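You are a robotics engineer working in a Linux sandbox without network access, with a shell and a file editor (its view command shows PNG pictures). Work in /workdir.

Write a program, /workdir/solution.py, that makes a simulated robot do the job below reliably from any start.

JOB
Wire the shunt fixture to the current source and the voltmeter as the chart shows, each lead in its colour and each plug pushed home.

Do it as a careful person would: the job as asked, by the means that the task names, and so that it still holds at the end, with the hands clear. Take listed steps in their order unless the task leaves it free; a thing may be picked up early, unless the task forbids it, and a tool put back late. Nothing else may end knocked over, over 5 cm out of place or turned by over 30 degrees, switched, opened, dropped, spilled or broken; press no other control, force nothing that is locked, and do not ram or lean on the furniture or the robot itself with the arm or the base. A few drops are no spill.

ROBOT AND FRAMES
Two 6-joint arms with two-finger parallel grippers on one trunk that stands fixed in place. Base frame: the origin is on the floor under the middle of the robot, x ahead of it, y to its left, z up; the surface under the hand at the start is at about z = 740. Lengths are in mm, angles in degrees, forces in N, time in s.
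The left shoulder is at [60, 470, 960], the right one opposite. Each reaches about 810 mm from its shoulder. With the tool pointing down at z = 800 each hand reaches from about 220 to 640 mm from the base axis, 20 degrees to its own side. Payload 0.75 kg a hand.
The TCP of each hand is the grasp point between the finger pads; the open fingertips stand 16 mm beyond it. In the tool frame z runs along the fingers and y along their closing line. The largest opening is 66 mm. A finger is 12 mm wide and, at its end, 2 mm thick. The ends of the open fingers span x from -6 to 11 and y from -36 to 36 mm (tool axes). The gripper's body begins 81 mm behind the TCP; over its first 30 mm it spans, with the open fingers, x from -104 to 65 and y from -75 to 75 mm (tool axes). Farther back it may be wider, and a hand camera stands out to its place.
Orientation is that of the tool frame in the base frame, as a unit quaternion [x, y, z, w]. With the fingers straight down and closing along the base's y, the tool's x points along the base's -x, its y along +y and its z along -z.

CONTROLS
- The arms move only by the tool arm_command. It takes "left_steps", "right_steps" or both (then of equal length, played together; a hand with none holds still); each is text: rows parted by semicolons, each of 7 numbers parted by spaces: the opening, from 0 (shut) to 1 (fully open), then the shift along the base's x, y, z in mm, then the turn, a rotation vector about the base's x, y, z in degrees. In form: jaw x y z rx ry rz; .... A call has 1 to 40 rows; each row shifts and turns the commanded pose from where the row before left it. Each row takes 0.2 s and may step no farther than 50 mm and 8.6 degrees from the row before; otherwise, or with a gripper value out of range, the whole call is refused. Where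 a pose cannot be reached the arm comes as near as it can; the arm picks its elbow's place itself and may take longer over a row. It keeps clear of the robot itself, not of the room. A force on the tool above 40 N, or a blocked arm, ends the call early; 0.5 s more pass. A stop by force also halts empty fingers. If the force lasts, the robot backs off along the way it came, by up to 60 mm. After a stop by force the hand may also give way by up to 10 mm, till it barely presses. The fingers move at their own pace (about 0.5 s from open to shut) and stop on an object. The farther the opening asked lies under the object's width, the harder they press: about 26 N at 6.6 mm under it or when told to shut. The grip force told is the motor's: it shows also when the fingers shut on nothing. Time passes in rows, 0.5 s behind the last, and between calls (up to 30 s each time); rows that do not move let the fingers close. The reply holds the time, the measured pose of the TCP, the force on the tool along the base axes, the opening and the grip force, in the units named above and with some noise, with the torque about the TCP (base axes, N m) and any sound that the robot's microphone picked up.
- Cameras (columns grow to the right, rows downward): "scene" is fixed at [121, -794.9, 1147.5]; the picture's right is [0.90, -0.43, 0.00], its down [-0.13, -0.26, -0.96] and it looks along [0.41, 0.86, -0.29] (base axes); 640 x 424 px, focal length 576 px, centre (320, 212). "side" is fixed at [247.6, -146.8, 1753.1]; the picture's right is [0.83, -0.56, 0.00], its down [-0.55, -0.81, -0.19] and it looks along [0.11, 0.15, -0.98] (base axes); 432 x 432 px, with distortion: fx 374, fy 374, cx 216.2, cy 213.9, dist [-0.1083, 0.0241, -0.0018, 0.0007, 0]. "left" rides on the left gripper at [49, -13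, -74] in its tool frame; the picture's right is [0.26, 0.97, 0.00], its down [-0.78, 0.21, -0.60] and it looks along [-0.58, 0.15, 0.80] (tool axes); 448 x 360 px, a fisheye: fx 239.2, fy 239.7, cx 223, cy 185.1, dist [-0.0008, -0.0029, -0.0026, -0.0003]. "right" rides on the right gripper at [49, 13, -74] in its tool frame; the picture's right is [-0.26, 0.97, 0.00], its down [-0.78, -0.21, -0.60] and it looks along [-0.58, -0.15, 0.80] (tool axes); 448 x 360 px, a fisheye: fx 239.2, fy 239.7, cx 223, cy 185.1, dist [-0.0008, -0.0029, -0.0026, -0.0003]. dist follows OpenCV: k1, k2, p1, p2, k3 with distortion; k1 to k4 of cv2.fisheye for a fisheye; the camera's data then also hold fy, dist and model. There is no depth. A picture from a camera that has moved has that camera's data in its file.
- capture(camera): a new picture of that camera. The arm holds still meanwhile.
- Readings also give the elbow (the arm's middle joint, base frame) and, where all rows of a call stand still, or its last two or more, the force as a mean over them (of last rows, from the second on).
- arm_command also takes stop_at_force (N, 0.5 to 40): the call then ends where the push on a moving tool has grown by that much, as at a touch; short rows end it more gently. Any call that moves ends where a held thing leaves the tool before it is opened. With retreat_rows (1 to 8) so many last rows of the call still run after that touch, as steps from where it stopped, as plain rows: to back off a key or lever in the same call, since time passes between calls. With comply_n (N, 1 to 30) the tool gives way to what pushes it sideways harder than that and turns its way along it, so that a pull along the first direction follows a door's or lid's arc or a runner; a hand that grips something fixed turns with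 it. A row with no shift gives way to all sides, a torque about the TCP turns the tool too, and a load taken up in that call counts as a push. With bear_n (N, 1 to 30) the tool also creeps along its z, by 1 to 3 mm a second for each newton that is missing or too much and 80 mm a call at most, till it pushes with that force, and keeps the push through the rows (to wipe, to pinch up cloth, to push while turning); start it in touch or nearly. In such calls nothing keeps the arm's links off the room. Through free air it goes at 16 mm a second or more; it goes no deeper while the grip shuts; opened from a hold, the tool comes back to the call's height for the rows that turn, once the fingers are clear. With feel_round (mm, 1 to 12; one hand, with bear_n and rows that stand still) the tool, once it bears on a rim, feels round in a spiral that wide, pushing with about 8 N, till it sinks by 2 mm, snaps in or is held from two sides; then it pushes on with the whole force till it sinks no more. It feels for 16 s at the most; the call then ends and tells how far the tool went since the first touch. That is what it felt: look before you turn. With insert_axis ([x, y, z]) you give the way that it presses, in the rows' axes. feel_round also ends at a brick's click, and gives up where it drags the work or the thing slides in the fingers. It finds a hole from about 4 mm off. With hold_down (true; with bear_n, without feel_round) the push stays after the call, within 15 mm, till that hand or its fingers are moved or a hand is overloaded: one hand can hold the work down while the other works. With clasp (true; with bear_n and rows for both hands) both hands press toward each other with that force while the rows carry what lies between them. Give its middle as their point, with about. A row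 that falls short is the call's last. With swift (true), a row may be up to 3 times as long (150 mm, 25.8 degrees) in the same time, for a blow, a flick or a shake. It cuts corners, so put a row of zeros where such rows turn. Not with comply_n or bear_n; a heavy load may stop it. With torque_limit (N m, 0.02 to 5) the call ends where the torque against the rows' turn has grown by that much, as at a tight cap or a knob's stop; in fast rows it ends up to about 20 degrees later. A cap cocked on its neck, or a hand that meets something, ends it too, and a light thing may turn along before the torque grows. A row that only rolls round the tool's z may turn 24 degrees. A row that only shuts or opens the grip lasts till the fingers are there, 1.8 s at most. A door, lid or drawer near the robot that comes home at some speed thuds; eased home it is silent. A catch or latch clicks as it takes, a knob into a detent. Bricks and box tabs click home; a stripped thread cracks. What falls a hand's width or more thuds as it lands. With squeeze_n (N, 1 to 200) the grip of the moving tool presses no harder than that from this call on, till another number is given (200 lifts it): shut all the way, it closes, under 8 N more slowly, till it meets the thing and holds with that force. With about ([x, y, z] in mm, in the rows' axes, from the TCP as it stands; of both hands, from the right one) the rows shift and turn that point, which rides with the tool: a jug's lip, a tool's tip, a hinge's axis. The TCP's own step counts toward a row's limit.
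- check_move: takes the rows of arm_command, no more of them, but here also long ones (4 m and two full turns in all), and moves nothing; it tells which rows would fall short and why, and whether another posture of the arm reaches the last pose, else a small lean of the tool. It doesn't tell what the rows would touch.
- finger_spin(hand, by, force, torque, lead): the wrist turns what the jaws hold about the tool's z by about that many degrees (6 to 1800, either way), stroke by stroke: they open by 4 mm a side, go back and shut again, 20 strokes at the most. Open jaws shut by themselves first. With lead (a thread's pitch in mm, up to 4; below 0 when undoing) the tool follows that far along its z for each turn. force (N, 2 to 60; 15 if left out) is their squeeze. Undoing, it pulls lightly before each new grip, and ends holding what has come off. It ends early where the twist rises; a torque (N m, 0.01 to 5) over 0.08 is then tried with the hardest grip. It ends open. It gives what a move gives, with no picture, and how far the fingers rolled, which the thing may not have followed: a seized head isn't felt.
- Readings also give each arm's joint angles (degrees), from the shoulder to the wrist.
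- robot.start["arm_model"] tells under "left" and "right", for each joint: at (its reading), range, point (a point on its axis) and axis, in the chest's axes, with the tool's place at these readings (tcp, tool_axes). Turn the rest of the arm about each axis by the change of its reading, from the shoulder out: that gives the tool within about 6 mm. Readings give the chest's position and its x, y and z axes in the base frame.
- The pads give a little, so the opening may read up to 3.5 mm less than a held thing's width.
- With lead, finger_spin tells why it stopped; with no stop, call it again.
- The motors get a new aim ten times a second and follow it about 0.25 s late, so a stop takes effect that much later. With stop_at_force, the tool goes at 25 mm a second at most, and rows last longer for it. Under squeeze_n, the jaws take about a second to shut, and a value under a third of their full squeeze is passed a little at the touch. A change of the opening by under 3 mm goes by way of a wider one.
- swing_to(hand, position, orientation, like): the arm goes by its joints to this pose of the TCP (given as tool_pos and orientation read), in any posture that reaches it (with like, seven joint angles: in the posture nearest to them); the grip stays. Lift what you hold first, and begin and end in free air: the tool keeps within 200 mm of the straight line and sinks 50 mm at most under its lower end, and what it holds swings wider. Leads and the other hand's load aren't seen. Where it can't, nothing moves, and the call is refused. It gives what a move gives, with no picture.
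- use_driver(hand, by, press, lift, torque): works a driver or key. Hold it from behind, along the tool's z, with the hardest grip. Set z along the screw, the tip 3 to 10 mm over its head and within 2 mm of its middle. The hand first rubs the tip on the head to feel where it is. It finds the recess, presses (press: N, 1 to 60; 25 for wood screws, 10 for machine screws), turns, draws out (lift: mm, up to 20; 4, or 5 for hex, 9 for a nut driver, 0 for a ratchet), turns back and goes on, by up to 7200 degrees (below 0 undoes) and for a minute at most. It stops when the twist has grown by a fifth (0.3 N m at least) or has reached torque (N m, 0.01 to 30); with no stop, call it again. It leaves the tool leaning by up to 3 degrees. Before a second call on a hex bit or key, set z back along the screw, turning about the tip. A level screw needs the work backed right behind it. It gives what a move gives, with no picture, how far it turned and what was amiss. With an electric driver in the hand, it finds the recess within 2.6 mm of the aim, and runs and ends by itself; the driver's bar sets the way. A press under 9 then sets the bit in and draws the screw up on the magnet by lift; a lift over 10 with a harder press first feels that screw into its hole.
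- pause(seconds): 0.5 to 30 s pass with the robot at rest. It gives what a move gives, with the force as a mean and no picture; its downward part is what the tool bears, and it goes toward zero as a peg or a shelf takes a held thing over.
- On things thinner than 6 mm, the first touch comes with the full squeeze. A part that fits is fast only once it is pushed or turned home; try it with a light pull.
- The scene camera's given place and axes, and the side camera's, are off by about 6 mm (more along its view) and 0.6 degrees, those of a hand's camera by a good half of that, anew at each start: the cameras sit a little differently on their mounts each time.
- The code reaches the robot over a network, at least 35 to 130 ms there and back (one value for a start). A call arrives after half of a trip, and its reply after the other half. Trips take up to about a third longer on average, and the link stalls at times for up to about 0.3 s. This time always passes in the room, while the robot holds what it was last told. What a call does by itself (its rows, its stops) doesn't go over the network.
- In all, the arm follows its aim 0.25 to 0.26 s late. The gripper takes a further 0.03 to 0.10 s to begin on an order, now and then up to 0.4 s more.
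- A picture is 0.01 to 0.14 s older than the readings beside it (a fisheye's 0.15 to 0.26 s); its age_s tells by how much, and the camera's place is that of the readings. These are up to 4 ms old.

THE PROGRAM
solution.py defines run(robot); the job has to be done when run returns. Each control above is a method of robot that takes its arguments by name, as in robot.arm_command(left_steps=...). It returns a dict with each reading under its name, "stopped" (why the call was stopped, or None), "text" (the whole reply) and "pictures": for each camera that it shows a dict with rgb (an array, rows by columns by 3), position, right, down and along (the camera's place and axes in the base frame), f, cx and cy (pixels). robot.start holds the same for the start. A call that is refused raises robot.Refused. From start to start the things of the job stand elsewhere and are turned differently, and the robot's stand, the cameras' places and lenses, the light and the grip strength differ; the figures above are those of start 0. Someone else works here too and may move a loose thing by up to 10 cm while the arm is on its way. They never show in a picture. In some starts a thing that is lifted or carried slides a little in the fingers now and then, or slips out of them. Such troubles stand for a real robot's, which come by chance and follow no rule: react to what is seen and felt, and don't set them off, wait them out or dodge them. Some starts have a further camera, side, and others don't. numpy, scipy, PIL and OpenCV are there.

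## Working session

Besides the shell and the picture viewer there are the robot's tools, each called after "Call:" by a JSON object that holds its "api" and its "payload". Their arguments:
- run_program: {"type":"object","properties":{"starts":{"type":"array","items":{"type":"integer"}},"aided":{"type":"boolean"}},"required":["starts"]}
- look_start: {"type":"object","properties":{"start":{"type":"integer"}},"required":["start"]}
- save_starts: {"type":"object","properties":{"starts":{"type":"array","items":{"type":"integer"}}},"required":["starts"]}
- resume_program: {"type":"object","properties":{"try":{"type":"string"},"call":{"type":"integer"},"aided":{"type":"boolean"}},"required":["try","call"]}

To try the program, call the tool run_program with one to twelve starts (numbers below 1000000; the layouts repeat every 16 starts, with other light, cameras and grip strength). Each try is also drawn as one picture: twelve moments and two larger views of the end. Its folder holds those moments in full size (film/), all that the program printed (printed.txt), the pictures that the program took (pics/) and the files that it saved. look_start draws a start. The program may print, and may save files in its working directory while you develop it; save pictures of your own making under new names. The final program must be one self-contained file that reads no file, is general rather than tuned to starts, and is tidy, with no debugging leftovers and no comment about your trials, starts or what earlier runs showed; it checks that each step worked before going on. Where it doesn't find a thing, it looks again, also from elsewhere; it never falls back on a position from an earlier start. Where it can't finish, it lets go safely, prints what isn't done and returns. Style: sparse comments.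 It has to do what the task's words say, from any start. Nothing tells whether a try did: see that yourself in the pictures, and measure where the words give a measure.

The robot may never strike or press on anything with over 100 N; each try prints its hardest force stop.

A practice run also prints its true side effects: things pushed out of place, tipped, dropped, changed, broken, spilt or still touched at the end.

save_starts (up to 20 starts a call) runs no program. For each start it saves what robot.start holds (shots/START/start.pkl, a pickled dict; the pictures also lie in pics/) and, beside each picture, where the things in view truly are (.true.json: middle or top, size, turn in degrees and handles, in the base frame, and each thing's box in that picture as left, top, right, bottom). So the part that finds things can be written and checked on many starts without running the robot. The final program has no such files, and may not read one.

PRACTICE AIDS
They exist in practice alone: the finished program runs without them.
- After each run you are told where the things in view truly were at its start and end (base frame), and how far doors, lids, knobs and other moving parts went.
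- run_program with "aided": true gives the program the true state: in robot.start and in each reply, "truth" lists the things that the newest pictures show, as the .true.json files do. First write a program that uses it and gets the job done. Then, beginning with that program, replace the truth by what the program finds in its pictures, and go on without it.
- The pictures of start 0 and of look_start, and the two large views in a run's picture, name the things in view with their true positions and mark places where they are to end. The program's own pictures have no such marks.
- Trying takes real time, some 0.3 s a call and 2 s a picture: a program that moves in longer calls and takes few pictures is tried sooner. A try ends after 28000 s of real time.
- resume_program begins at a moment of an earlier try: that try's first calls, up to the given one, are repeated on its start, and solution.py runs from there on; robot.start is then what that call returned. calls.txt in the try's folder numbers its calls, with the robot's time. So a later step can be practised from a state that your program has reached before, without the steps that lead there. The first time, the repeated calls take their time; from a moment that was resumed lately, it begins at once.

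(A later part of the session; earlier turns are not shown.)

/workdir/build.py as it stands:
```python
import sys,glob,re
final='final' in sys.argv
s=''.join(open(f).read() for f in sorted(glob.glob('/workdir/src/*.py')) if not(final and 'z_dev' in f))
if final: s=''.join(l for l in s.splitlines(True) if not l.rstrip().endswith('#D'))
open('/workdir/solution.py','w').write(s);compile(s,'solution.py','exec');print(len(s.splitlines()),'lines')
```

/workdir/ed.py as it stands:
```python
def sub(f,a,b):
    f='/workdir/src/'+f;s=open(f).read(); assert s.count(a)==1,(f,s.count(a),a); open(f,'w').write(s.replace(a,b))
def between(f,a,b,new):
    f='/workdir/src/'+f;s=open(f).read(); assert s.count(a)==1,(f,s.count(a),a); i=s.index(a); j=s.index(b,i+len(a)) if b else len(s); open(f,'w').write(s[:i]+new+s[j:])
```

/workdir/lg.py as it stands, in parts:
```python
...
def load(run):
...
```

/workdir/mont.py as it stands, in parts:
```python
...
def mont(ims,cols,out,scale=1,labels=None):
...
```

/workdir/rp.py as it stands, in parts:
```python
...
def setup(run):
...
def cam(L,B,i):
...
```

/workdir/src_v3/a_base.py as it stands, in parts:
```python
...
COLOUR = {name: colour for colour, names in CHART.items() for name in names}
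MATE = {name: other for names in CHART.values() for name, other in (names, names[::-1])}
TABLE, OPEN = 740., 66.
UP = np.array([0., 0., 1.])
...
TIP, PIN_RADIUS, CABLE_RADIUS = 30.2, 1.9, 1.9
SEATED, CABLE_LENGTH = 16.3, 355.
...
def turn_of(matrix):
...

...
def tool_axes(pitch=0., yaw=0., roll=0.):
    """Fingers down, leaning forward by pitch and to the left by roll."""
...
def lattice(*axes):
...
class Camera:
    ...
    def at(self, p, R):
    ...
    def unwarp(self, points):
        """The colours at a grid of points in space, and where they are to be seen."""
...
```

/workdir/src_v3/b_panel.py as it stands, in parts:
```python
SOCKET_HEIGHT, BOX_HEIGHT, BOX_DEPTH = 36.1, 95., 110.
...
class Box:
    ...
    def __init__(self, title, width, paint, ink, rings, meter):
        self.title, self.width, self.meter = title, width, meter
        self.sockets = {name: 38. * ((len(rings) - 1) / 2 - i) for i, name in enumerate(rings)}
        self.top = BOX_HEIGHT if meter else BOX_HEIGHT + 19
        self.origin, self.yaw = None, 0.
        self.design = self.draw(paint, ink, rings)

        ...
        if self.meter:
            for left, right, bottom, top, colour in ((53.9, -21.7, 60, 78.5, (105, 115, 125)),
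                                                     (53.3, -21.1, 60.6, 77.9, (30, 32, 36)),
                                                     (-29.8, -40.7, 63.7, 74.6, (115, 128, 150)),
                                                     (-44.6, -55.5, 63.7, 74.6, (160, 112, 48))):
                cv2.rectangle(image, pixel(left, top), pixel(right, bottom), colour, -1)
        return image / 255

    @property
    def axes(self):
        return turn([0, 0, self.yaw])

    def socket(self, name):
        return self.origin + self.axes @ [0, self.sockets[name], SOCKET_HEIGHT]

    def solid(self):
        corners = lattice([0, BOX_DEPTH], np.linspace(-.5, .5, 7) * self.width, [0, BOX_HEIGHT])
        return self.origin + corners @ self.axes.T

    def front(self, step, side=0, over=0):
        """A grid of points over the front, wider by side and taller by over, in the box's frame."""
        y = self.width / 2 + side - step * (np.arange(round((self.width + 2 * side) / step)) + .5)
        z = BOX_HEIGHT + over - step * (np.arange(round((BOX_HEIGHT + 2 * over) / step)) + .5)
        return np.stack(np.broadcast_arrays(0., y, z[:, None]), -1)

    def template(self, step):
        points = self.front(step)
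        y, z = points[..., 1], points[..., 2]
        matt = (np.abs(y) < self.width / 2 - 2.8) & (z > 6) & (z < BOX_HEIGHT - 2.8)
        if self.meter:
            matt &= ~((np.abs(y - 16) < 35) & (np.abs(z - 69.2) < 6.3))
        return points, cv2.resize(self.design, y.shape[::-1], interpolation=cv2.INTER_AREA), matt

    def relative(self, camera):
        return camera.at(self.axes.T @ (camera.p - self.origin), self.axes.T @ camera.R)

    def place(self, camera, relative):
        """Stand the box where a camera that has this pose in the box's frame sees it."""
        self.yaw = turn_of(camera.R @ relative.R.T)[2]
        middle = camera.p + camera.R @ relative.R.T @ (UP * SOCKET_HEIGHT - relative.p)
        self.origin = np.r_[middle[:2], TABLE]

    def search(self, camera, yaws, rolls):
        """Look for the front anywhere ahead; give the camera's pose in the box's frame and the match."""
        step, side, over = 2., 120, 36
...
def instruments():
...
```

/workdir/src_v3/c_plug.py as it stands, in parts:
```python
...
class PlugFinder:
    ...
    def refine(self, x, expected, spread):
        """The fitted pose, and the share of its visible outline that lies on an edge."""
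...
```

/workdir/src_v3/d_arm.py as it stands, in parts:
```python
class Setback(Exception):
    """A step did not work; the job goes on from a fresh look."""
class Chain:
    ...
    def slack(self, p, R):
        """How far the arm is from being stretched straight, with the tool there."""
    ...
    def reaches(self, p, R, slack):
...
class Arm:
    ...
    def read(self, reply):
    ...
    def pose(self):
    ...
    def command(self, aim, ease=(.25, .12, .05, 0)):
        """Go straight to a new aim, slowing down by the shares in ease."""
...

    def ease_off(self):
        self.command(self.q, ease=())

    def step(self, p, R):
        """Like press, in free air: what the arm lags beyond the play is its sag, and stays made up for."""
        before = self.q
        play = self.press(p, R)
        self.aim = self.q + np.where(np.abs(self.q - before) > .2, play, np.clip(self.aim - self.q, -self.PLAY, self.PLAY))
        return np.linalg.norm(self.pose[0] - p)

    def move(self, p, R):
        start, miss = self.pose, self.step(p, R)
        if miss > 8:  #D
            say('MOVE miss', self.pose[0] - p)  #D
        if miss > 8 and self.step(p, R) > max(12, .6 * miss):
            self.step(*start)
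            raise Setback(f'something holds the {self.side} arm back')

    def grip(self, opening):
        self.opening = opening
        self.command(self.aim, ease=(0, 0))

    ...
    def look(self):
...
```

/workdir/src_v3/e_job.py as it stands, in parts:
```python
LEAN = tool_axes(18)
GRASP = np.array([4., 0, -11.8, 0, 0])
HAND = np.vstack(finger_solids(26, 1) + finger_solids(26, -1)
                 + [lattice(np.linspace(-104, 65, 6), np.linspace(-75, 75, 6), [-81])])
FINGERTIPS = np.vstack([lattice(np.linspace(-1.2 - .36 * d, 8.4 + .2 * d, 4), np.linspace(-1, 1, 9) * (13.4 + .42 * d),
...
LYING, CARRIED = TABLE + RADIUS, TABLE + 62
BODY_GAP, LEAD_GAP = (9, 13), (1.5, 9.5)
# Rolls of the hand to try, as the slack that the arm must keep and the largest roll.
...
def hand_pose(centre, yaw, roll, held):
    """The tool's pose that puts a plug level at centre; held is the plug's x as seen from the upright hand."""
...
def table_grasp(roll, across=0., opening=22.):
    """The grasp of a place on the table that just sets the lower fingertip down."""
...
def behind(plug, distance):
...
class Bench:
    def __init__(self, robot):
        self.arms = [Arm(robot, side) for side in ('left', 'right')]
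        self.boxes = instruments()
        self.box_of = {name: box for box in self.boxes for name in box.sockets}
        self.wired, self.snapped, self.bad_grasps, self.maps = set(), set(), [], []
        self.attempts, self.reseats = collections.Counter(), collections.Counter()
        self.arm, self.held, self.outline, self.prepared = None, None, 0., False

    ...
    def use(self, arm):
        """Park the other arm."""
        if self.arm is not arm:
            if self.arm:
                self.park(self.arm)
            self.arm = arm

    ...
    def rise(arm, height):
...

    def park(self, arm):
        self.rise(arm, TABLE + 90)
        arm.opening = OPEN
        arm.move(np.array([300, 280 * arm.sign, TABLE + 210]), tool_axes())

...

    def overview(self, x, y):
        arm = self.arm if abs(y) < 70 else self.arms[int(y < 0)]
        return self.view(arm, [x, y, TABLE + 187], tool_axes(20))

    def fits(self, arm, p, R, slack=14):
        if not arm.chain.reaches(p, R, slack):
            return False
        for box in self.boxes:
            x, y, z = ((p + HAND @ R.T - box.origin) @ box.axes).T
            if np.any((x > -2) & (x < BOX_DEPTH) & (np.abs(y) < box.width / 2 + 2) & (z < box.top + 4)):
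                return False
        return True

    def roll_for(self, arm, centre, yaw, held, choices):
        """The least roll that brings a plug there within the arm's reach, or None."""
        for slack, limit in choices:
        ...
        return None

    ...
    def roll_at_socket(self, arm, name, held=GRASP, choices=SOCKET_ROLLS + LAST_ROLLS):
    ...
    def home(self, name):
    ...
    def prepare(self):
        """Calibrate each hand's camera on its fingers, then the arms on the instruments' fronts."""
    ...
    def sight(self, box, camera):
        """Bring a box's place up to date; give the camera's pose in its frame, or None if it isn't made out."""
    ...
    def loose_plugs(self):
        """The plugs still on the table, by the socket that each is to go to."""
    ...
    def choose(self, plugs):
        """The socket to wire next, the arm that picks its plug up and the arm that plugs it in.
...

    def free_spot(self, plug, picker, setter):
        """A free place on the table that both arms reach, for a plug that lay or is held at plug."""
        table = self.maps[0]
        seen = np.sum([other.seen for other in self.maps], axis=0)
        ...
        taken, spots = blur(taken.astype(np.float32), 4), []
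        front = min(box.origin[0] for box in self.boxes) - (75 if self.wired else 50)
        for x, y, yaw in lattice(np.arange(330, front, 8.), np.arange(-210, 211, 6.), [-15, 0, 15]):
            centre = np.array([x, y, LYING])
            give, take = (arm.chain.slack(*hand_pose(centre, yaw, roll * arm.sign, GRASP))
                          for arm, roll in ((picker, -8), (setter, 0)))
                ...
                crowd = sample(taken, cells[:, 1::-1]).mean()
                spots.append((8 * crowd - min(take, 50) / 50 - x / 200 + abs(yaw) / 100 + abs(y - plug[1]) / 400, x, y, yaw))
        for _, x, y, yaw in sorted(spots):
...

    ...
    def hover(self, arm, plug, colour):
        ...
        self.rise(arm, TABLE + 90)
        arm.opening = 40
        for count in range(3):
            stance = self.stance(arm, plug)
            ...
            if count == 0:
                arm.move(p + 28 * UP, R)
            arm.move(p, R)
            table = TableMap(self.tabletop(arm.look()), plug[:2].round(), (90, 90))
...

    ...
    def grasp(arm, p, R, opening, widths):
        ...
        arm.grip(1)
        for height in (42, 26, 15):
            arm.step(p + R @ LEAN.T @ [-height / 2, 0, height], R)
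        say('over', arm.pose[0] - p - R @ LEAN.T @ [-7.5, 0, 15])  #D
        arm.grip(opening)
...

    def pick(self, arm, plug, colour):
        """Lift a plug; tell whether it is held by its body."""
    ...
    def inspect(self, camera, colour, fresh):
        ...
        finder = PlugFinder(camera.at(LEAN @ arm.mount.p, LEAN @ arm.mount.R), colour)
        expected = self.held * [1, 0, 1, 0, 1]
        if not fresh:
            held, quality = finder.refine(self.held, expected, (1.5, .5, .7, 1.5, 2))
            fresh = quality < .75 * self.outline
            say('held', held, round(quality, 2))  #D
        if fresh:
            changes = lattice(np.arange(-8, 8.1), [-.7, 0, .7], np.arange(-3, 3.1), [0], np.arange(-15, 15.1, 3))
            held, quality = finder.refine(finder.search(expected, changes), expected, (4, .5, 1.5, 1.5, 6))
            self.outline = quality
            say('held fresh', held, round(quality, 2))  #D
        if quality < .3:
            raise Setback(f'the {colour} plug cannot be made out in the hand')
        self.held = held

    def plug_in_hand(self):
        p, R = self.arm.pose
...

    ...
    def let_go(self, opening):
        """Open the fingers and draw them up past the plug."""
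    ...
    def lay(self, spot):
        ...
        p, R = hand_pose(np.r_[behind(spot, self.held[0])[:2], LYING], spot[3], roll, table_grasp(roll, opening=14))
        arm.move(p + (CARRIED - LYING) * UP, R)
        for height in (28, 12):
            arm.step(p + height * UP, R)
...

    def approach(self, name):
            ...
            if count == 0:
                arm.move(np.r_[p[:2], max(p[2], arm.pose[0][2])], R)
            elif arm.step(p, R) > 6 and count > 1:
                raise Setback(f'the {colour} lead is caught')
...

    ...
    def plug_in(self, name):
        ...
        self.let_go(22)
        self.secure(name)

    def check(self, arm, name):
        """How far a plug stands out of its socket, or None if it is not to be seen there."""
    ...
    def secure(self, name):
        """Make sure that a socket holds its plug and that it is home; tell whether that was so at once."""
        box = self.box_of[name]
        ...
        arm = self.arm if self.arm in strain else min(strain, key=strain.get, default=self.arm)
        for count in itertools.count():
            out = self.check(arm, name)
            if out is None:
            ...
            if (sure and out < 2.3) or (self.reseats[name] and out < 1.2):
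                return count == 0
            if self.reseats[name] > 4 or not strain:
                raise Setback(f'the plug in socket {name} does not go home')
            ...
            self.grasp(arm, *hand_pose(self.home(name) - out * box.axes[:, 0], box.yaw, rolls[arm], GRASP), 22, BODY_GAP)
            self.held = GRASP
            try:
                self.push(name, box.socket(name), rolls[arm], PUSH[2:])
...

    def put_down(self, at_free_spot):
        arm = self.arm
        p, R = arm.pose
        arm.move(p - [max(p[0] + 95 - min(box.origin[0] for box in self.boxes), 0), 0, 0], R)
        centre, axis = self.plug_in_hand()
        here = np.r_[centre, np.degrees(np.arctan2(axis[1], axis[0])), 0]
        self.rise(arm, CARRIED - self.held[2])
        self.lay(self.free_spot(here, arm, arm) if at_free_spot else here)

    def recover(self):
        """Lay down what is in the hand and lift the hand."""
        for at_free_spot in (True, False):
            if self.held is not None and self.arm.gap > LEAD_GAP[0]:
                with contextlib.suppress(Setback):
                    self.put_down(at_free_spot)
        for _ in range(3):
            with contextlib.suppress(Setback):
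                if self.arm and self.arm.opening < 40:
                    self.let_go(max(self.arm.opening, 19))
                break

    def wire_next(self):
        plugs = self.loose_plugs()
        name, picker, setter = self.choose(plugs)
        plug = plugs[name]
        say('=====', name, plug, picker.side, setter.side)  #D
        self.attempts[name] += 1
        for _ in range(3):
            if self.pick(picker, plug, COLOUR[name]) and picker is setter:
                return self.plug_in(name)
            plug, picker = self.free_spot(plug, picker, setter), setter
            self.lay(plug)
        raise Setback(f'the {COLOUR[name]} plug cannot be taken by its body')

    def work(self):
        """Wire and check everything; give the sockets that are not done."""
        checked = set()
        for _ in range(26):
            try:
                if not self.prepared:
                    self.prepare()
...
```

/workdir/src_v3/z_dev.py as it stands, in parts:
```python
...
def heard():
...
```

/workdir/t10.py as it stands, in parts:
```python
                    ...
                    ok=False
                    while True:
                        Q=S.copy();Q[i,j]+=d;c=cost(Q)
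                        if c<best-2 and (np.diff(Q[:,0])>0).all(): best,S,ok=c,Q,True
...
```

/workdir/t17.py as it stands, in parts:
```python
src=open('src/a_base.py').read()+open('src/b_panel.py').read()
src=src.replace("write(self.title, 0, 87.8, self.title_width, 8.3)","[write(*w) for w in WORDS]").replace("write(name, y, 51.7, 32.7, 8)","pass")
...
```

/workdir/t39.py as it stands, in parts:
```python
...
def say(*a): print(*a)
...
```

View /workdir/v/a.png

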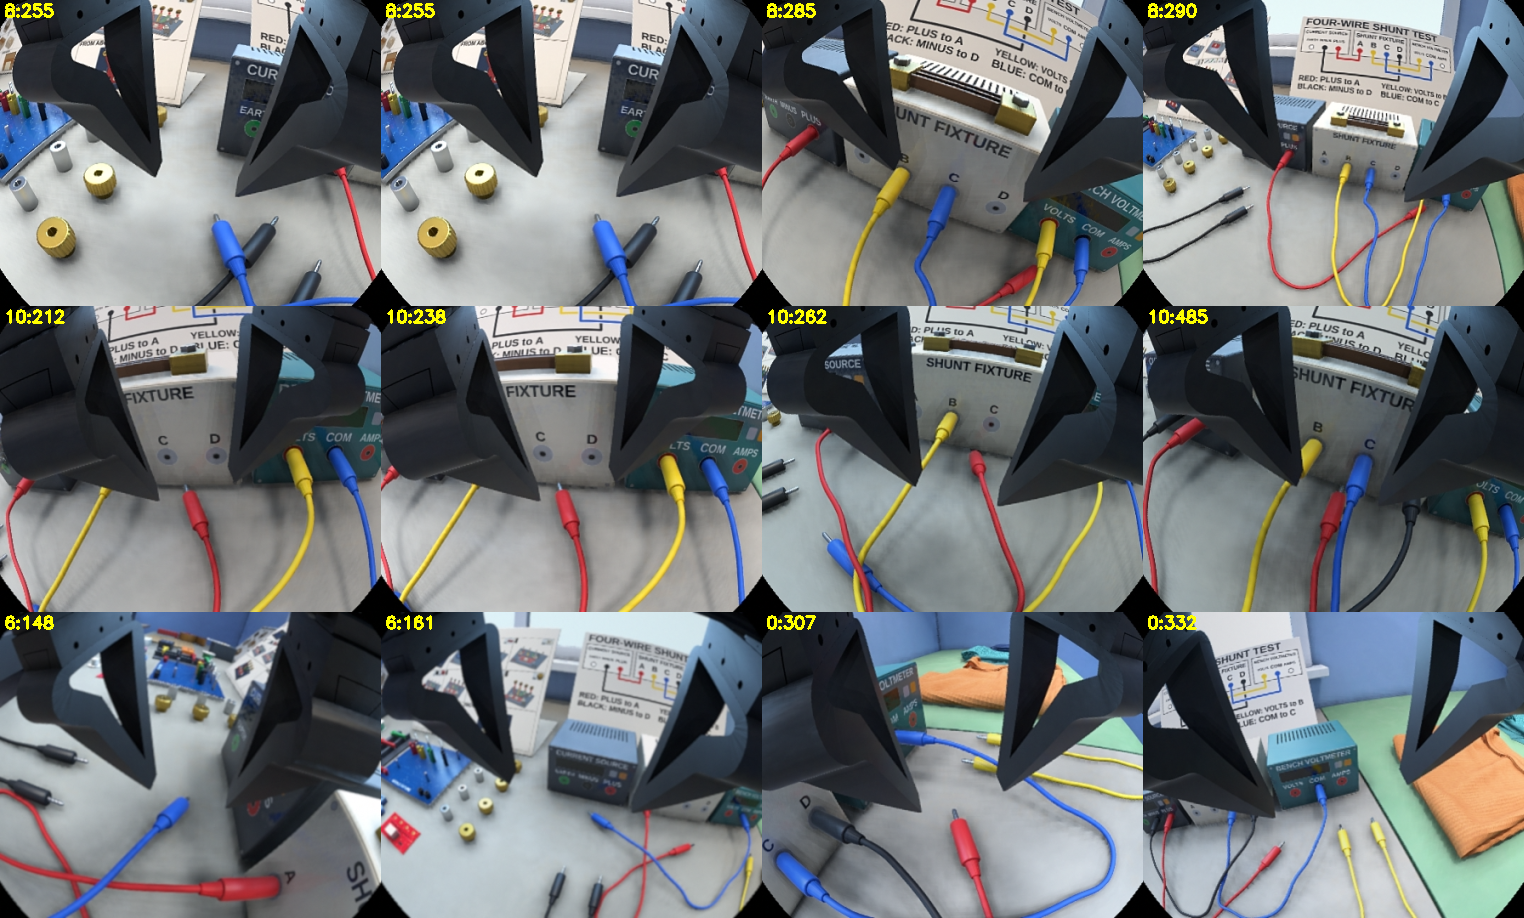

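```bash
cd /workdir && cat > tr.py <<'E'
import pickle,sys,numpy as np
run,col,a,b=sys.argv[1],sys.argv[2],int(sys.argv[3]),int(sys.argv[4])
L=pickle.load(open(f'runs/{run}/log.pkl','rb'));last=None
for i in range(a,b):
    n,kw,o=L[i];T=sorted(([int(v) for v in t['centre']]+[int(t['yaw']+90)] for t in o.get('truth') or [] if t['name']==col+' banana plug'),key=lambda t:t[1])
    s=[k[:-6] for k in kw if k.endswith('_steps')]
    if s and (last is None or len(T)!=len(last) or (T and np.abs(np.subtract(T,last)).max()>4)):
        print(i,s[0][0],np.round(o[s[0]+'_tool_pos']).astype(int),np.round(o[s[0]+'_wrist_force']).astype(int),o[s[0]+'_finger_gap'],*T);last=T
E
python3 tr.py 011_start10 red 169 263; echo; python3 tr.py 011_start8 blue 165 206;echo; python3 tr.py 011_start0 red 310 325; python3 - <<'E'
import pickle,numpy as np
L=pickle.load(open('/workdir/runs/011_start0/log.pkl','rb'))
for i in range(313,321):
    n,kw,o=L[i];r=np.array([x.split() for x in kw.get('right_steps','0 0 0 0 0 0 0').split(';')],float)
    print(i,r[:,1:].sum(0).round(),o['right_tool_pos'],o['right_wrist_force'],o['right_joint angles'])
E
```

```text
170 l [424 -12 824] [-10  15   1] 39.8 [467, -53, 746, 24] [431, -20, 746, 5]
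178 l [419 -13 769] [-9 13  2] 22.8 [467, -53, 746, 24] [440, -15, 746, 19]
181 l [427 -16 758] [  7 -12  -1] 10.9 [468, -53, 746, 25] [445, -23, 746, 5]
182 l [428 -19 810] [ 0  0 -5] 10.9 [470, -52, 746, 29] [446, -24, 799, 5]
183 l [361 115 820] [ 5 -9 -3] 10.9 [472, -50, 746, 23] [381, 107, 807, 3]
184 l [361 116 809] [-3  4  2] 10.9 [472, -50, 746, 23] [380, 108, 796, 3]
186 l [404 116 785] [-6  6  3] 10.9 [472, -50, 746, 23] [422, 109, 773, 2]
188 l [422 116 788] [-7  7  1] 10.9 [472, -50, 746, 23] [440, 109, 775, 2]
190 l [430 117 788] [-6  7  0] 10.9 [472, -50, 746, 23] [448, 109, 775, 1]
192 l [437 117 789] [-9  8  3] 10.9 [472, -50, 746, 23] [456, 109, 776, 2]
194 l [444 116 788] [-15   6   3] 10.9 [472, -50, 746, 23] [462, 109, 776, 3]
247 r [444 -68 811] [ 1  0 -6] 2.1 [472, -50, 799, 21] [466, 109, 776, 3]
248 r [373 -27 814] [ -6 -12   0] 2.1 [400, -23, 801, -1] [466, 109, 776, 3]
249 r [369 -26 786] [1 2 2] 2.1 [396, -21, 772, -1] [466, 109, 776, 3]
250 r [370 -24 770] [ -5 -10   3] 2.1 [397, -19, 756, -1] [466, 109, 776, 3]
251 r [372 -24 760] [1 2 3] 2.1 [398, -19, 747, -1] [466, 109, 776, 3]
253 r [372 -24 760] [ 4  7 -2] 19.0 [401, -21, 747, 7] [466, 109, 776, 3]
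254 r [373 -24 781] [ 2  3 -6] 19.0 [405, -20, 750, 13] [466, 109, 776, 3]
255 r [374 -22 816] [ 0  1 -5] 19.0 [472, -22, 750, 15] [466, 109, 776, 3]

166 l [304 277 958] [ 5 -4 -1] 65.8 [428, 30, 746, -23] [443, 76, 746, -20]
180 r [418  18 757] [10 16 -5] 10.9 [422, 27, 746, -23] [443, 76, 746, -20]
181 r [416  19 811] [ 0  0 -5] 10.9 [422, 27, 800, -23] [443, 76, 746, -20]
182 r [ 373 -186  826] [ 6  8 -4] 10.9 [379, -176, 813, 2] [472, 80, 746, 24]
183 r [ 369 -192  808] [-2 -2  1] 10.9 [376, -181, 795, 3] [472, 80, 746, 24]
185 r [ 430 -185  787] [-7 -5  2] 10.9 [436, -173, 775, 3] [474, 81, 746, 34]
187 r [ 446 -188  787] [-6 -4  1] 10.9 [453, -177, 775, 3] [475, 82, 746, 36]
189 r [ 452 -185  788] [-7 -6  2] 10.9 [458, -174, 775, 3] [475, 82, 746, 37]
191 r [ 462 -186  788] [-8 -5  4] 10.9 [468, -175, 775, 3] [478, 86, 746, 45]
193 r [ 468 -185  788] [-20 -10   5] 10.9 [474, -174, 775, 3] [478, 86, 746, 45]

310 r [401 -82 785] [2 1 2] 0.1 [412, -102, 746, -58] [488, 110, 776, 4]
316 r [414 -87 816] [ 4  7 -5] 11.0 [417, -98, 799, -57] [488, 110, 776, 4]
317 r [386  40 810] [-2 -8  2] 11.0 [397, 39, 795, -1] [488, 110, 776, 4]
319 r [392 -71 823] [-6 -9  0] 11.0 [395, -82, 805, -55] [488, 110, 776, 4]
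321 r [398 -75 816] [ 7 10 -4] 11.0 [407, -80, 799, -1] [488, 110, 776, 4]
322 r [399 -75 786] [1 2 3] 11.0 [408, -82, 769, 0] [488, 110, 776, 4]
323 r [398 -74 772] [-5 -6  3] 11.0 [407, -80, 756, 1] [488, 110, 776, 4]
324 r [400 -72 763] [-1 -2  8] 11.0 [409, -78, 746, 0] [488, 110, 776, 4]
313 [  2.  -8. -17.  -0.   0.   0.] [410.6, -91.4, 759.7] [-0.6, 1.3, 6.1] [54.5, 52.0, 0.0, 68.1, -20.7, 67.6, 118.2]
314 [ 3.  6. 11.  1. -1. -0.] [411.5, -89.8, 762.2] [-4.4, -5.5, 0.1] [54.4, 52.0, 0.0, 67.4, -20.4, 68.0, 117.8]
315 [0. 0. 0. 0. 0. 0.] [411.7, -89.7, 762.3] [-3.6, -3.4, 0.6] [54.4, 52.0, 0.0, 67.4, -20.4, 68.0, 117.8]
316 [ 3.  5. 66.  1. -1. -0.] [413.6, -86.9, 816.1] [4.5, 6.9, -4.8] [54.4, 47.4, 0.0, 65.2, -19.6, 74.6, 115.4]
317 [-43. 133. -19.  14.  -7.  58.] [386.0, 39.9, 810.4] [-1.6, -8.5, 1.5] [59.9, 45.7, 0.0, 71.2, -11.8, 39.6, 67.0]
318 [-11.  10.  21.   1.  -2.   1.] [384.1, 42.7, 814.6] [9.2, 7.1, -5.8] [60.5, 45.3, 0.0, 71.3, -13.4, 39.6, 68.7]
319 [  30. -133.  -14.  -16.    9.  -58.] [391.5, -71.3, 822.6] [-5.6, -9.2, 0.5] [57.6, 46.2, 0.0, 66.4, -20.2, 74.6, 117.1]
320 [0. 0. 0. 0. 0. 0.] [391.6, -71.2, 822.6] [-5.7, -7.6, 0.1] [57.6, 46.2, 0.0, 66.3, -20.2, 74.7, 117.1]
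```

```bash
cd /workdir && cat > t40.py <<'E'
import re,glob,sys,numpy as np
np.set_printoptions(precision=1,suppress=True,linewidth=200)
V=lambda s:np.array(s.split(),float)
O,D,G,H=[],[],[],[]
for f in glob.glob(f'runs/{sys.argv[1]}_start*/out.txt'):
    t=open(f).read()
    for m in re.finditer(r'over \[(.*?)\]\n\d+ down \[(.*?)\].*\n\d+ grip \[(.*?)\]',t): O.append(V(m[1]));D.append(V(m[2]));G.append(V(m[3]))
    H+=[V(m[1]) for m in re.finditer(r'grip .*\n(?:.*MOVE.*\n)*\d+ held fresh \[(.*?)\]',t)]
for n,v in(('over',O),('down',D),('grip',G),('held',H)): print(n,len(v),*np.percentile(v,[3,25,50,75,97],axis=0).T)
E
python3 t40.py 011; python3 - <<'E'
import re,glob,numpy as np
COL=dict(PLUS='red',A='red',C='blu',COM='blu',B='yel',VOLTS='yel',MINUS='bla',D='bla')
R=[]
for f in glob.glob('/workdir/runs/01[01]_start*/out.txt'):
    L=[l for l in open(f) if ' loose ' in l or '=====' in l]
    for a,b,c in zip(L,L[1:],L[2:]):
        if '=====' not in b or 'loose' not in c: continue
        n=b.split()[2];p=np.array(re.search(r'\[(.*?)\]',b)[1].split(),float)
        P=[np.array(m,float) for m in re.findall(COL[n]+r'\((-?\d+),(-?\d+),(-?\d+) q',a)];Q=[np.array(m,float) for m in re.findall(COL[n]+r'\((-?\d+),(-?\d+),(-?\d+) q',c)]
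        if len(P)==2 and len(Q)==1:
            s=max(P,key=lambda s:np.linalg.norm(s[:2]-p[:2]));R.append((n,b.split()[-2][0]+b.split()[-1][0],p[0],p[3],s[0],*(Q[0]-s)[:2]))
for n in('COM','PLUS','D','B'): print(n,' '.join('%s%.0f/%.0f:%+.0f,%+.0f'%('*'*(r[1][0]!=r[1][1]),r[2],r[3],r[5],r[6]) for r in sorted((r for r in R if r[0]==n),key=lambda r:r[2])))
E
```

```text
over 90 [-1.7 -0.7 -0.1  0.3  2. ] [-1.8 -0.6 -0.1  0.9  2.1] [-1.8 -0.6  0.1  0.6  2.4]
down 90 [-2.2 -1.2 -0.5  0.2  1.2] [-2.4 -0.8 -0.1  0.6  2.2] [0.1 0.3 0.6 1.1 1.5]
grip 90 [-2.5 -1.5 -0.5  0.4  2. ] [-3.2 -1.1 -0.2  0.6  2.6] [0.  0.5 0.9 1.6 3. ]
held 62 [-4.3  3.7  4.6  5.2  7.2] [-0.2 -0.1 -0.   0.1  0.3] [-14.2 -12.7 -11.9 -11.5  -9.9] [-0.7 -0.2  0.1  0.5  1.1] [-7.6 -1.1 -0.4  0.1  1.9]
COM 376/-12:+6,-8 387/-21:+62,-1 399/12:-24,-22 402/-15:-9,+28 403/-20:-41,-59 403/-17:+51,+1 405/24:-30,-111 413/15:+51,+22 422/-0:-14,-22 *422/-0:-12,-20 424/-20:+34,+4 443/-1:-3,-7 *446/13:-11,-16 446/-44:+8,+0
PLUS 402/8:+14,+1 404/-6:+4,+6 405/12:+13,+2 406/7:-2,+8 412/-8:+5,+2 *418/-15:-4,-2 *421/-15:-25,+48 *432/-17:+3,+5 *432/11:-10,+15 *433/7:-13,+17 435/7:+3,+3 435/-0:+0,+6
D *327/5:+11,-3 332/-2:+6,-10 *368/-35:-2,-21 *370/-27:-2,-6 *384/15:-17,-44 *385/12:-20,-40 *385/5:-10,-16 *386/-14:+3,-17 *387/-12:+3,-15 *407/31:-6,-20 *428/32:-20,-39 *428/21:-18,-38 *429/7:-24,-21 *435/-3:-27,-1 *436/0:-23,-21 *438/-3:-14,-24
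B 387/-20:+0,+11 390/5:+58,-24 400/-5:+0,+6 401/-11:-2,+6 406/-14:-1,+11 408/-6:-8,+19 412/-17:+0,+8 419/-16:-1,+7 421/3:-2,+7 433/-24:-1,+7 445/-7:-17,+25 465/16:-24,+20 465/16:-22,+20
```

```bash
cd /workdir && cat > t41.py <<'E'
from rp import *
L,B,out=setup('011_start8');ims=[]
for i in (285,290):
    c=cam(L,B,i);b=B.boxes[1];B.wired=set();s=B.sight(b,c)
    for z in (95,107):
        P=lattice(np.arange(120,-20,-.4),np.arange(90,-90,-.4),[z]).reshape(350,450,3)
        im=(s.unwarp(P)[0]*255).astype(np.uint8)[...,::-1].copy()
        for x in range(0,111,10): cv2.line(im,(0,int((120-x)/.4)),(20+20*(x%50==0),int((120-x)/.4)),(0,0,255),1)
        ims.append(im)
mont(ims,4,'v/a.png',.85,[95,107,95,107])
E
python3 t41.py
```

```text
(no output)
```

View /workdir/v/a.png

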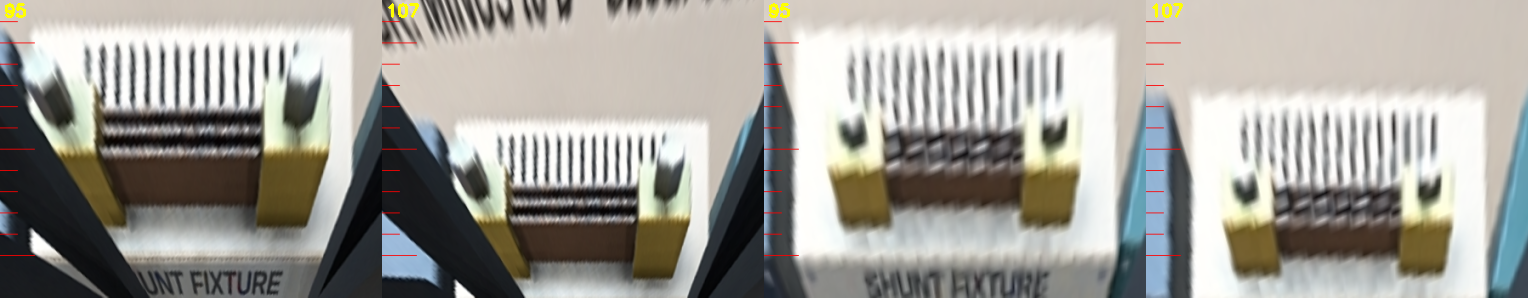

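```bash
cd /workdir && python3 - <<'E'
from ed import *
sub('b_panel.py',"        self.top = BOX_HEIGHT if meter else BOX_HEIGHT + 19\n","")
sub('b_panel.py',"    def front(self, step","""    def holds(self, points, margin):
        \"\"\"Whether any point lies in the box, or in the blocks on top of the shunt.\"\"\"
        x, y, z = ((points - self.origin) @ self.axes).T
        top = BOX_HEIGHT + np.where((x > 12) & (np.abs(y) < 58) & (not self.meter), 15, 0)
        return np.any((x > -margin) & (x < BOX_DEPTH) & (np.abs(y) < self.width / 2 + margin) & (z < top + margin))

    def front(self, step""")
between('e_job.py',"    def fits(self","    def roll_for(","""    def fits(self, arm, p, R, slack=14):
        return not any(box.holds(p + HAND @ R.T, 4) for box in self.boxes) and arm.chain.reaches(p, R, slack)

""")
sub('e_job.py',"lattice(np.linspace(-104, 65, 6), np.linspace(-75, 75, 6), [-81])","lattice(np.linspace(-104, 65, 22), np.linspace(-75, 75, 16), [-81])")
between('d_arm.py',"    def ease_off(self):","    def step(","""    def ease_off(self):
        self.command(self.q + np.clip(self.aim - self.q, -.6 * self.PLAY, .6 * self.PLAY))

""")
between('d_arm.py',"    def move(self, p, R):","    def grip(","""    def move(self, p, R):
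        start, miss = self.pose, self.step(p, R)
        if miss > 12:  #D
            say('MOVE miss', self.pose[0] - p)  #D
        if miss > 9 and self.step(p, R) > 20:
            self.step(*start)
            raise Setback(f'something holds the {self.side} arm back')

""")
sub('e_job.py',"BODY_GAP, LEAD_GAP = (9, 13), (1.5, 9.5)","BODY_GAP, LEAD_GAP = (9, 13), (1.2, 13)")
between('e_job.py',"    def park(self, arm):","    def overview(","""    @property
    def front(self):
        \"\"\"The x of the nearest corner of any instrument.\"\"\"
        return min(box.solid()[:, 0].min() for box in self.boxes) if self.prepared else 460.

    def travel(self, arm, p, R, height):
        \"\"\"Go across the bench at a height, and never sideways close along the instruments.\"\"\"
        self.rise(arm, height)
        (at, axes), limit = arm.pose, self.front - (26 if self.held is None else TIP + self.held[0] + 18)
        if abs(p[1] - at[1]) > 20:
            if at[0] > limit + 3:
                arm.step(np.r_[limit, at[1:]], axes)
            if p[0] > limit + 3:
                arm.step(np.r_[limit, p[1:]], R)
        arm.move(p, R)

    def park(self, arm):
        self.rise(arm, TABLE + 90)
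        arm.opening = OPEN
        self.travel(arm, np.array([300, 280 * arm.sign, TABLE + 210]), tool_axes(), TABLE + 90)

    def view(self, arm, p, R):
        self.use(arm)
        self.rise(arm, TABLE + 75)
        arm.opening = OPEN
        self.travel(arm, np.array(p, float), R, TABLE + 75)
        return arm.look()

""")
sub('e_job.py',"""        self.rise(arm, TABLE + 90)
        arm.opening = 40
""","""        arm.opening = 40
""")
sub('e_job.py',"                arm.move(p + 28 * UP, R)\n","                self.travel(arm, p + 28 * UP, R, TABLE + 90)\n")
sub('e_job.py',"        arm.move(p + (CARRIED - LYING) * UP, R)\n","        self.travel(arm, p + (CARRIED - LYING) * UP, R, CARRIED - self.held[2])\n")
sub('e_job.py',"                arm.move(np.r_[p[:2], max(p[2], arm.pose[0][2])], R)\n","                self.travel(arm, np.r_[p[:2], max(p[2], arm.pose[0][2])], R, p[2] - 15)\n")
sub('e_job.py',"arm.step(p, R) > 6 and count > 1","arm.step(p, R) > 8 and count > 1")
between('e_job.py',"    def free_spot(self","        table = self.maps[0]","""    def free_spot(self, plug, name, picker, setter):
        \"\"\"A free place on the table, in reach of both arms and of the lead, for a socket's plug that was at plug.\"\"\"
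""")
sub('e_job.py',"""        front = min(box.origin[0] for box in self.boxes) - (75 if self.wired else 50)
        for x, y, yaw in lattice(np.arange(330, front, 8.), np.arange(-210, 211, 6.), [-15, 0, 15]):
            centre = np.array([x, y, LYING])
""","""        for x, y, yaw in lattice(np.arange(330, self.front - (72 if self.wired else 50), 8.), np.arange(-210, 211, 6.), [-15, 0, 15]):
            centre = np.array([x, y, LYING])
            if MATE[name] in self.wired and np.linalg.norm(centre - self.home(MATE[name])) > .75 * CABLE_LENGTH:
                continue
""")
sub('e_job.py',"abs(y - plug[1]) / 400, x, y, yaw))","abs(y - self.home(name)[1]) / 300, x, y, yaw))")
between('e_job.py',"        expected = self.held * [1, 0, 1, 0, 1]\n","    def plug_in_hand(","""        expected = self.held * [1, 0, 1, 0, 1]
        held, quality = (expected, 0.) if fresh else finder.refine(self.held, expected, (1.5, .5, .7, 1.5, 2))
        say('held', held, round(quality, 2))  #D
        if fresh or quality < .75 * self.outline:
            changes = lattice(np.arange(-8, 8.1), [-.7, 0, .7], np.arange(-3, 3.1), [0], np.arange(-15, 15.1, 3))
            other, self.outline = finder.refine(finder.search(expected, changes), expected, (4, .5, 1.5, 1.5, 6))
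            say('held fresh', other, round(self.outline, 2))  #D
            if self.outline > quality + .1:
                held, quality = other, self.outline
        if quality > .3:
            self.held = held
        elif fresh or quality < .12:
            raise Setback(f'the {colour} plug cannot be made out in the hand')

""")
between('e_job.py',"    def put_down(self",None,"""    def put_down(self, at_free_spot):
        arm = self.arm
        p, R = arm.pose
        arm.move(np.r_[min(p[0], self.front - 95), p[1:]], R)
        centre, axis = self.plug_in_hand()
        here = np.r_[centre, np.degrees(np.arctan2(axis[1], axis[0])), 0]
        self.lay(self.free_spot(here, self.socket, arm, arm) if at_free_spot else here)

    def recover(self):
        \"\"\"Lay down what is in the hand, then lift the hand and draw it back from the instruments.\"\"\"
        arm = self.arm
        for at_free_spot in (True, False):
            if self.held is not None and arm.gap > LEAD_GAP[0]:
                with contextlib.suppress(Setback):
                    self.put_down(at_free_spot)
        with contextlib.suppress(Setback):
            if arm.opening < 40:
                self.let_go(max(arm.opening, 19))
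        with contextlib.suppress(Setback):
            p, R = arm.pose
            arm.move(np.array([min(p[0], self.front - 70), p[1], max(p[2], TABLE + 100)]), R)

    def wire_next(self):
        plugs = self.loose_plugs()
        name, picker, setter = self.choose(plugs)
        plug, self.socket = plugs[name], name
        say('=====', name, plug, picker.side, setter.side)  #D
        self.attempts[name] += 1
        for _ in range(3):
            if self.pick(picker, plug, COLOUR[name]) and picker is setter:
                return self.plug_in(name)
            plug, picker = self.free_spot(plug, name, picker, setter), setter
            self.lay(plug)
        raise Setback(f'the {COLOUR[name]} plug cannot be taken by its body')

    def check_all(self):
        \"\"\"Go along the sockets until every plug is found home with none touched since.\"\"\"
        while unchecked := self.wired - self.checked:
            name = min(unchecked, key=lambda name: self.home(name)[1])
            self.checked = self.checked | {name} if self.secure(name) else set()

    def work(self):
        \"\"\"Wire and check everything; give the sockets that are not done.\"\"\"
        for _ in range(26):
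            try:
                if not self.prepared:
                    self.prepare()
                elif len(self.wired) < len(COLOUR):
                    self.checked.clear()
                    self.wire_next()
                else:
                    self.check_all()
                    say('DONE')  #D
                    break
            except Setback as setback:
                print('Trying again:', setback)
                say('SETBACK', setback)  #D
                self.recover()
        for arm in self.arms:
            with contextlib.suppress(Setback):
                self.park(arm)
        return [name for name in COLOUR if name not in (self.checked if len(self.wired) == len(COLOUR) else self.wired)]


def run(robot):
    missing = Bench(robot).work()
    print('Not done: ' + ', '.join(f'the {COLOUR[name]} plug in {name}' for name in missing) if missing
          else 'All eight plugs are home.')
""")
sub('e_job.py',"self.wired, self.snapped, self.bad_grasps, self.maps = set(), set(), [], []","self.wired, self.snapped, self.checked, self.bad_grasps, self.maps = set(), set(), set(), [], []")
sub('e_job.py',"self.arm, self.held, self.outline, self.prepared = None, None, 0., False","self.arm, self.socket, self.held, self.outline, self.prepared = self.arms[0], None, None, 0., False")
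sub('e_job.py',"""            if self.arm:
                self.park(self.arm)
""","""            self.park(self.arm)
""")
sub('e_job.py',"""            self.held = GRASP
            try:""","""            self.held, self.checked = GRASP, set()
            try:""")
sub('e_job.py',"""            self.checked = self.checked | {name} if self.secure(name) else set()
""","""            self.secure(name)
            self.checked.add(name)
""")
sub('e_job.py',"""that it is home; tell whether that was so at once.""","""that it is home.""")
sub('e_job.py',"        for count in itertools.count():\n","        while True:\n")
sub('e_job.py',"                return count == 0\n","                return\n")
E
python3 build.py; cat > t42.py <<'E'
from rp import *
L,B,out=setup('011_start6');B.prepared=True
arm=B.arms[0];x=behind(np.array([442.36,113.43,745,59.78,0]),4)
for roll in (-12,-8,-4,0,4,8):
    p,R=hand_pose(np.r_[x[:2],LYING],x[3],roll,table_grasp(roll));print(roll,[m for m in range(-4,20) if any(b.holds(p+HAND@R.T,m) for b in B.boxes)][:1],round(arm.chain.slack(p,R)))
for n in COLOUR: print(n,[B.roll_at_socket(a,n) for a in B.arms])
print(B.front)
E
python3 t42.py; python3 t39.py | head -3
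```

```text
1461 lines
-12 [19] 104
-8 [13] 91
-4 [7] 78
0 [1] 64
4 [-4] 51
8 [-4] 38
PLUS [0.0, None]
A [0.0, 16.0]
C [-10.0, 0.0]
COM [None, 0.0]
B [0.0, 6.0]
VOLTS [None, 0.0]
MINUS [0.0, None]
D [None, 0.0]
491.53943083832587
0 plan COM(rr 0.1) C(rr 0.2) PLUS(ll 1.6) A(rr 1.7) D(lr 7.1) MINUS(ll 0.1) B(rr 3.4) VOLTS(rr 0.1)
1 plan B(rr 0.3) VOLTS(rr 0.1) COM(rr 1.3) PLUS(ll 0.5) C(rr 1.3) A(rr 2.9) D(lr 3.3) MINUS(ll 0.1)
2 plan PLUS(ll 0.2) D(lr 1.4) MINUS(ll 0.1) B(rr 0.2) COM(rr 2.2) C(ll 1.3) A(rr 2.0) VOLTS(rr 0.2)
```

```bash
cd /workdir && python3 - <<'E'
from rp import *
L,B,out=setup('011_start6');arm=B.arms[0]
for i in range(151,157):
    o=L[i][2];arm.read(o);p,R=arm.pose
    print(i,p,o['left_wrist_force'],o['left_torque'],o['left_finger_gap'],turn_of(R@LEAN.T), [m for m in range(-4,30) if any(b.holds(p+HAND@R.T,m) for b in B.boxes)][:1])
    if i==155:
        b=B.boxes[0];E=b.origin+lattice([0],np.arange(-67,68,15.),[95])@b.axes.T
        print((E-p)@R)
E
```

```text
151 [429.73 101.46 783.67] [-2.1, 1.1, 3.4] [0.09, 0.14, 0.09] 0.3 [-3.15 -2.25 59.69] [24]
152 [434.63 104.3  773.38] [-1.3, 2.0, 3.7] [0.21, 0.05, 0.07] 0.3 [-3.38 -2.12 59.54] [18]
153 [434.65 105.22 771.07] [0.5, -1.7, 2.4] [0.05, 0.11, 0.04] 23.0 [-3.49 -2.13 59.53] [16]
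154 [439.59 102.56 767.92] [-2.5, 0.5, 11.7] [0.07, 0.0, 0.07] 22.9 [-4.99 -2.46 58.95] [15]
155 [442.76 101.12 766.63] [1.6, -3.7, 11.9] [0.11, -0.04, 0.03] 24.0 [-5.84 -2.58 58.93] [12]
[[ -25.18  -59.85  -57.48]
 [ -37.69  -52.16  -54.42]
 [ -50.2   -44.47  -51.36]
 [ -62.71  -36.79  -48.29]
 [ -75.22  -29.1   -45.23]
 [ -87.73  -21.41  -42.17]
 [-100.24  -13.73  -39.11]
 [-112.76   -6.04  -36.05]
 [-125.27    1.65  -32.98]]
156 [443.59 100.86 766.7 ] [5.8, -7.0, -4.0] [0.06, -0.03, 0.01] 23.0 [-6.18 -2.7  58.78] [12]
```

```bash
cd /workdir && python3 - <<'E'
from ed import *
sub('e_job.py',"for height in (42, 26, 15):","for height in (42, 28, 17):")
sub('e_job.py',"[-7.5, 0, 15]","[-8.5, 0, 17]")
E
python3 build.py; cat > sm.sh <<'E'
for f in $(ls -d runs/$1_start* | sort -t t -k3 -n); do echo -n "${f#*start}: "; grep -E '=====|RESEAT|SETBACK|REDO|slide out| grasp .*back [2-9][0-9]|DONE|Traceback|heard.*(pop|thud)' $f/out.txt | awk '/=====/{printf "%s:%s(%s%s) ", $1,$3, substr($(NF-1),1,1), substr($NF,1,1);next} /grasp cost/{printf "[tug%s] ",$6;next} /heard/{printf "[%s %s] ",$1,$3;next} {printf "[%s %s] ",$1,$2}'; echo; done
E
```

```text
1461 lines
```

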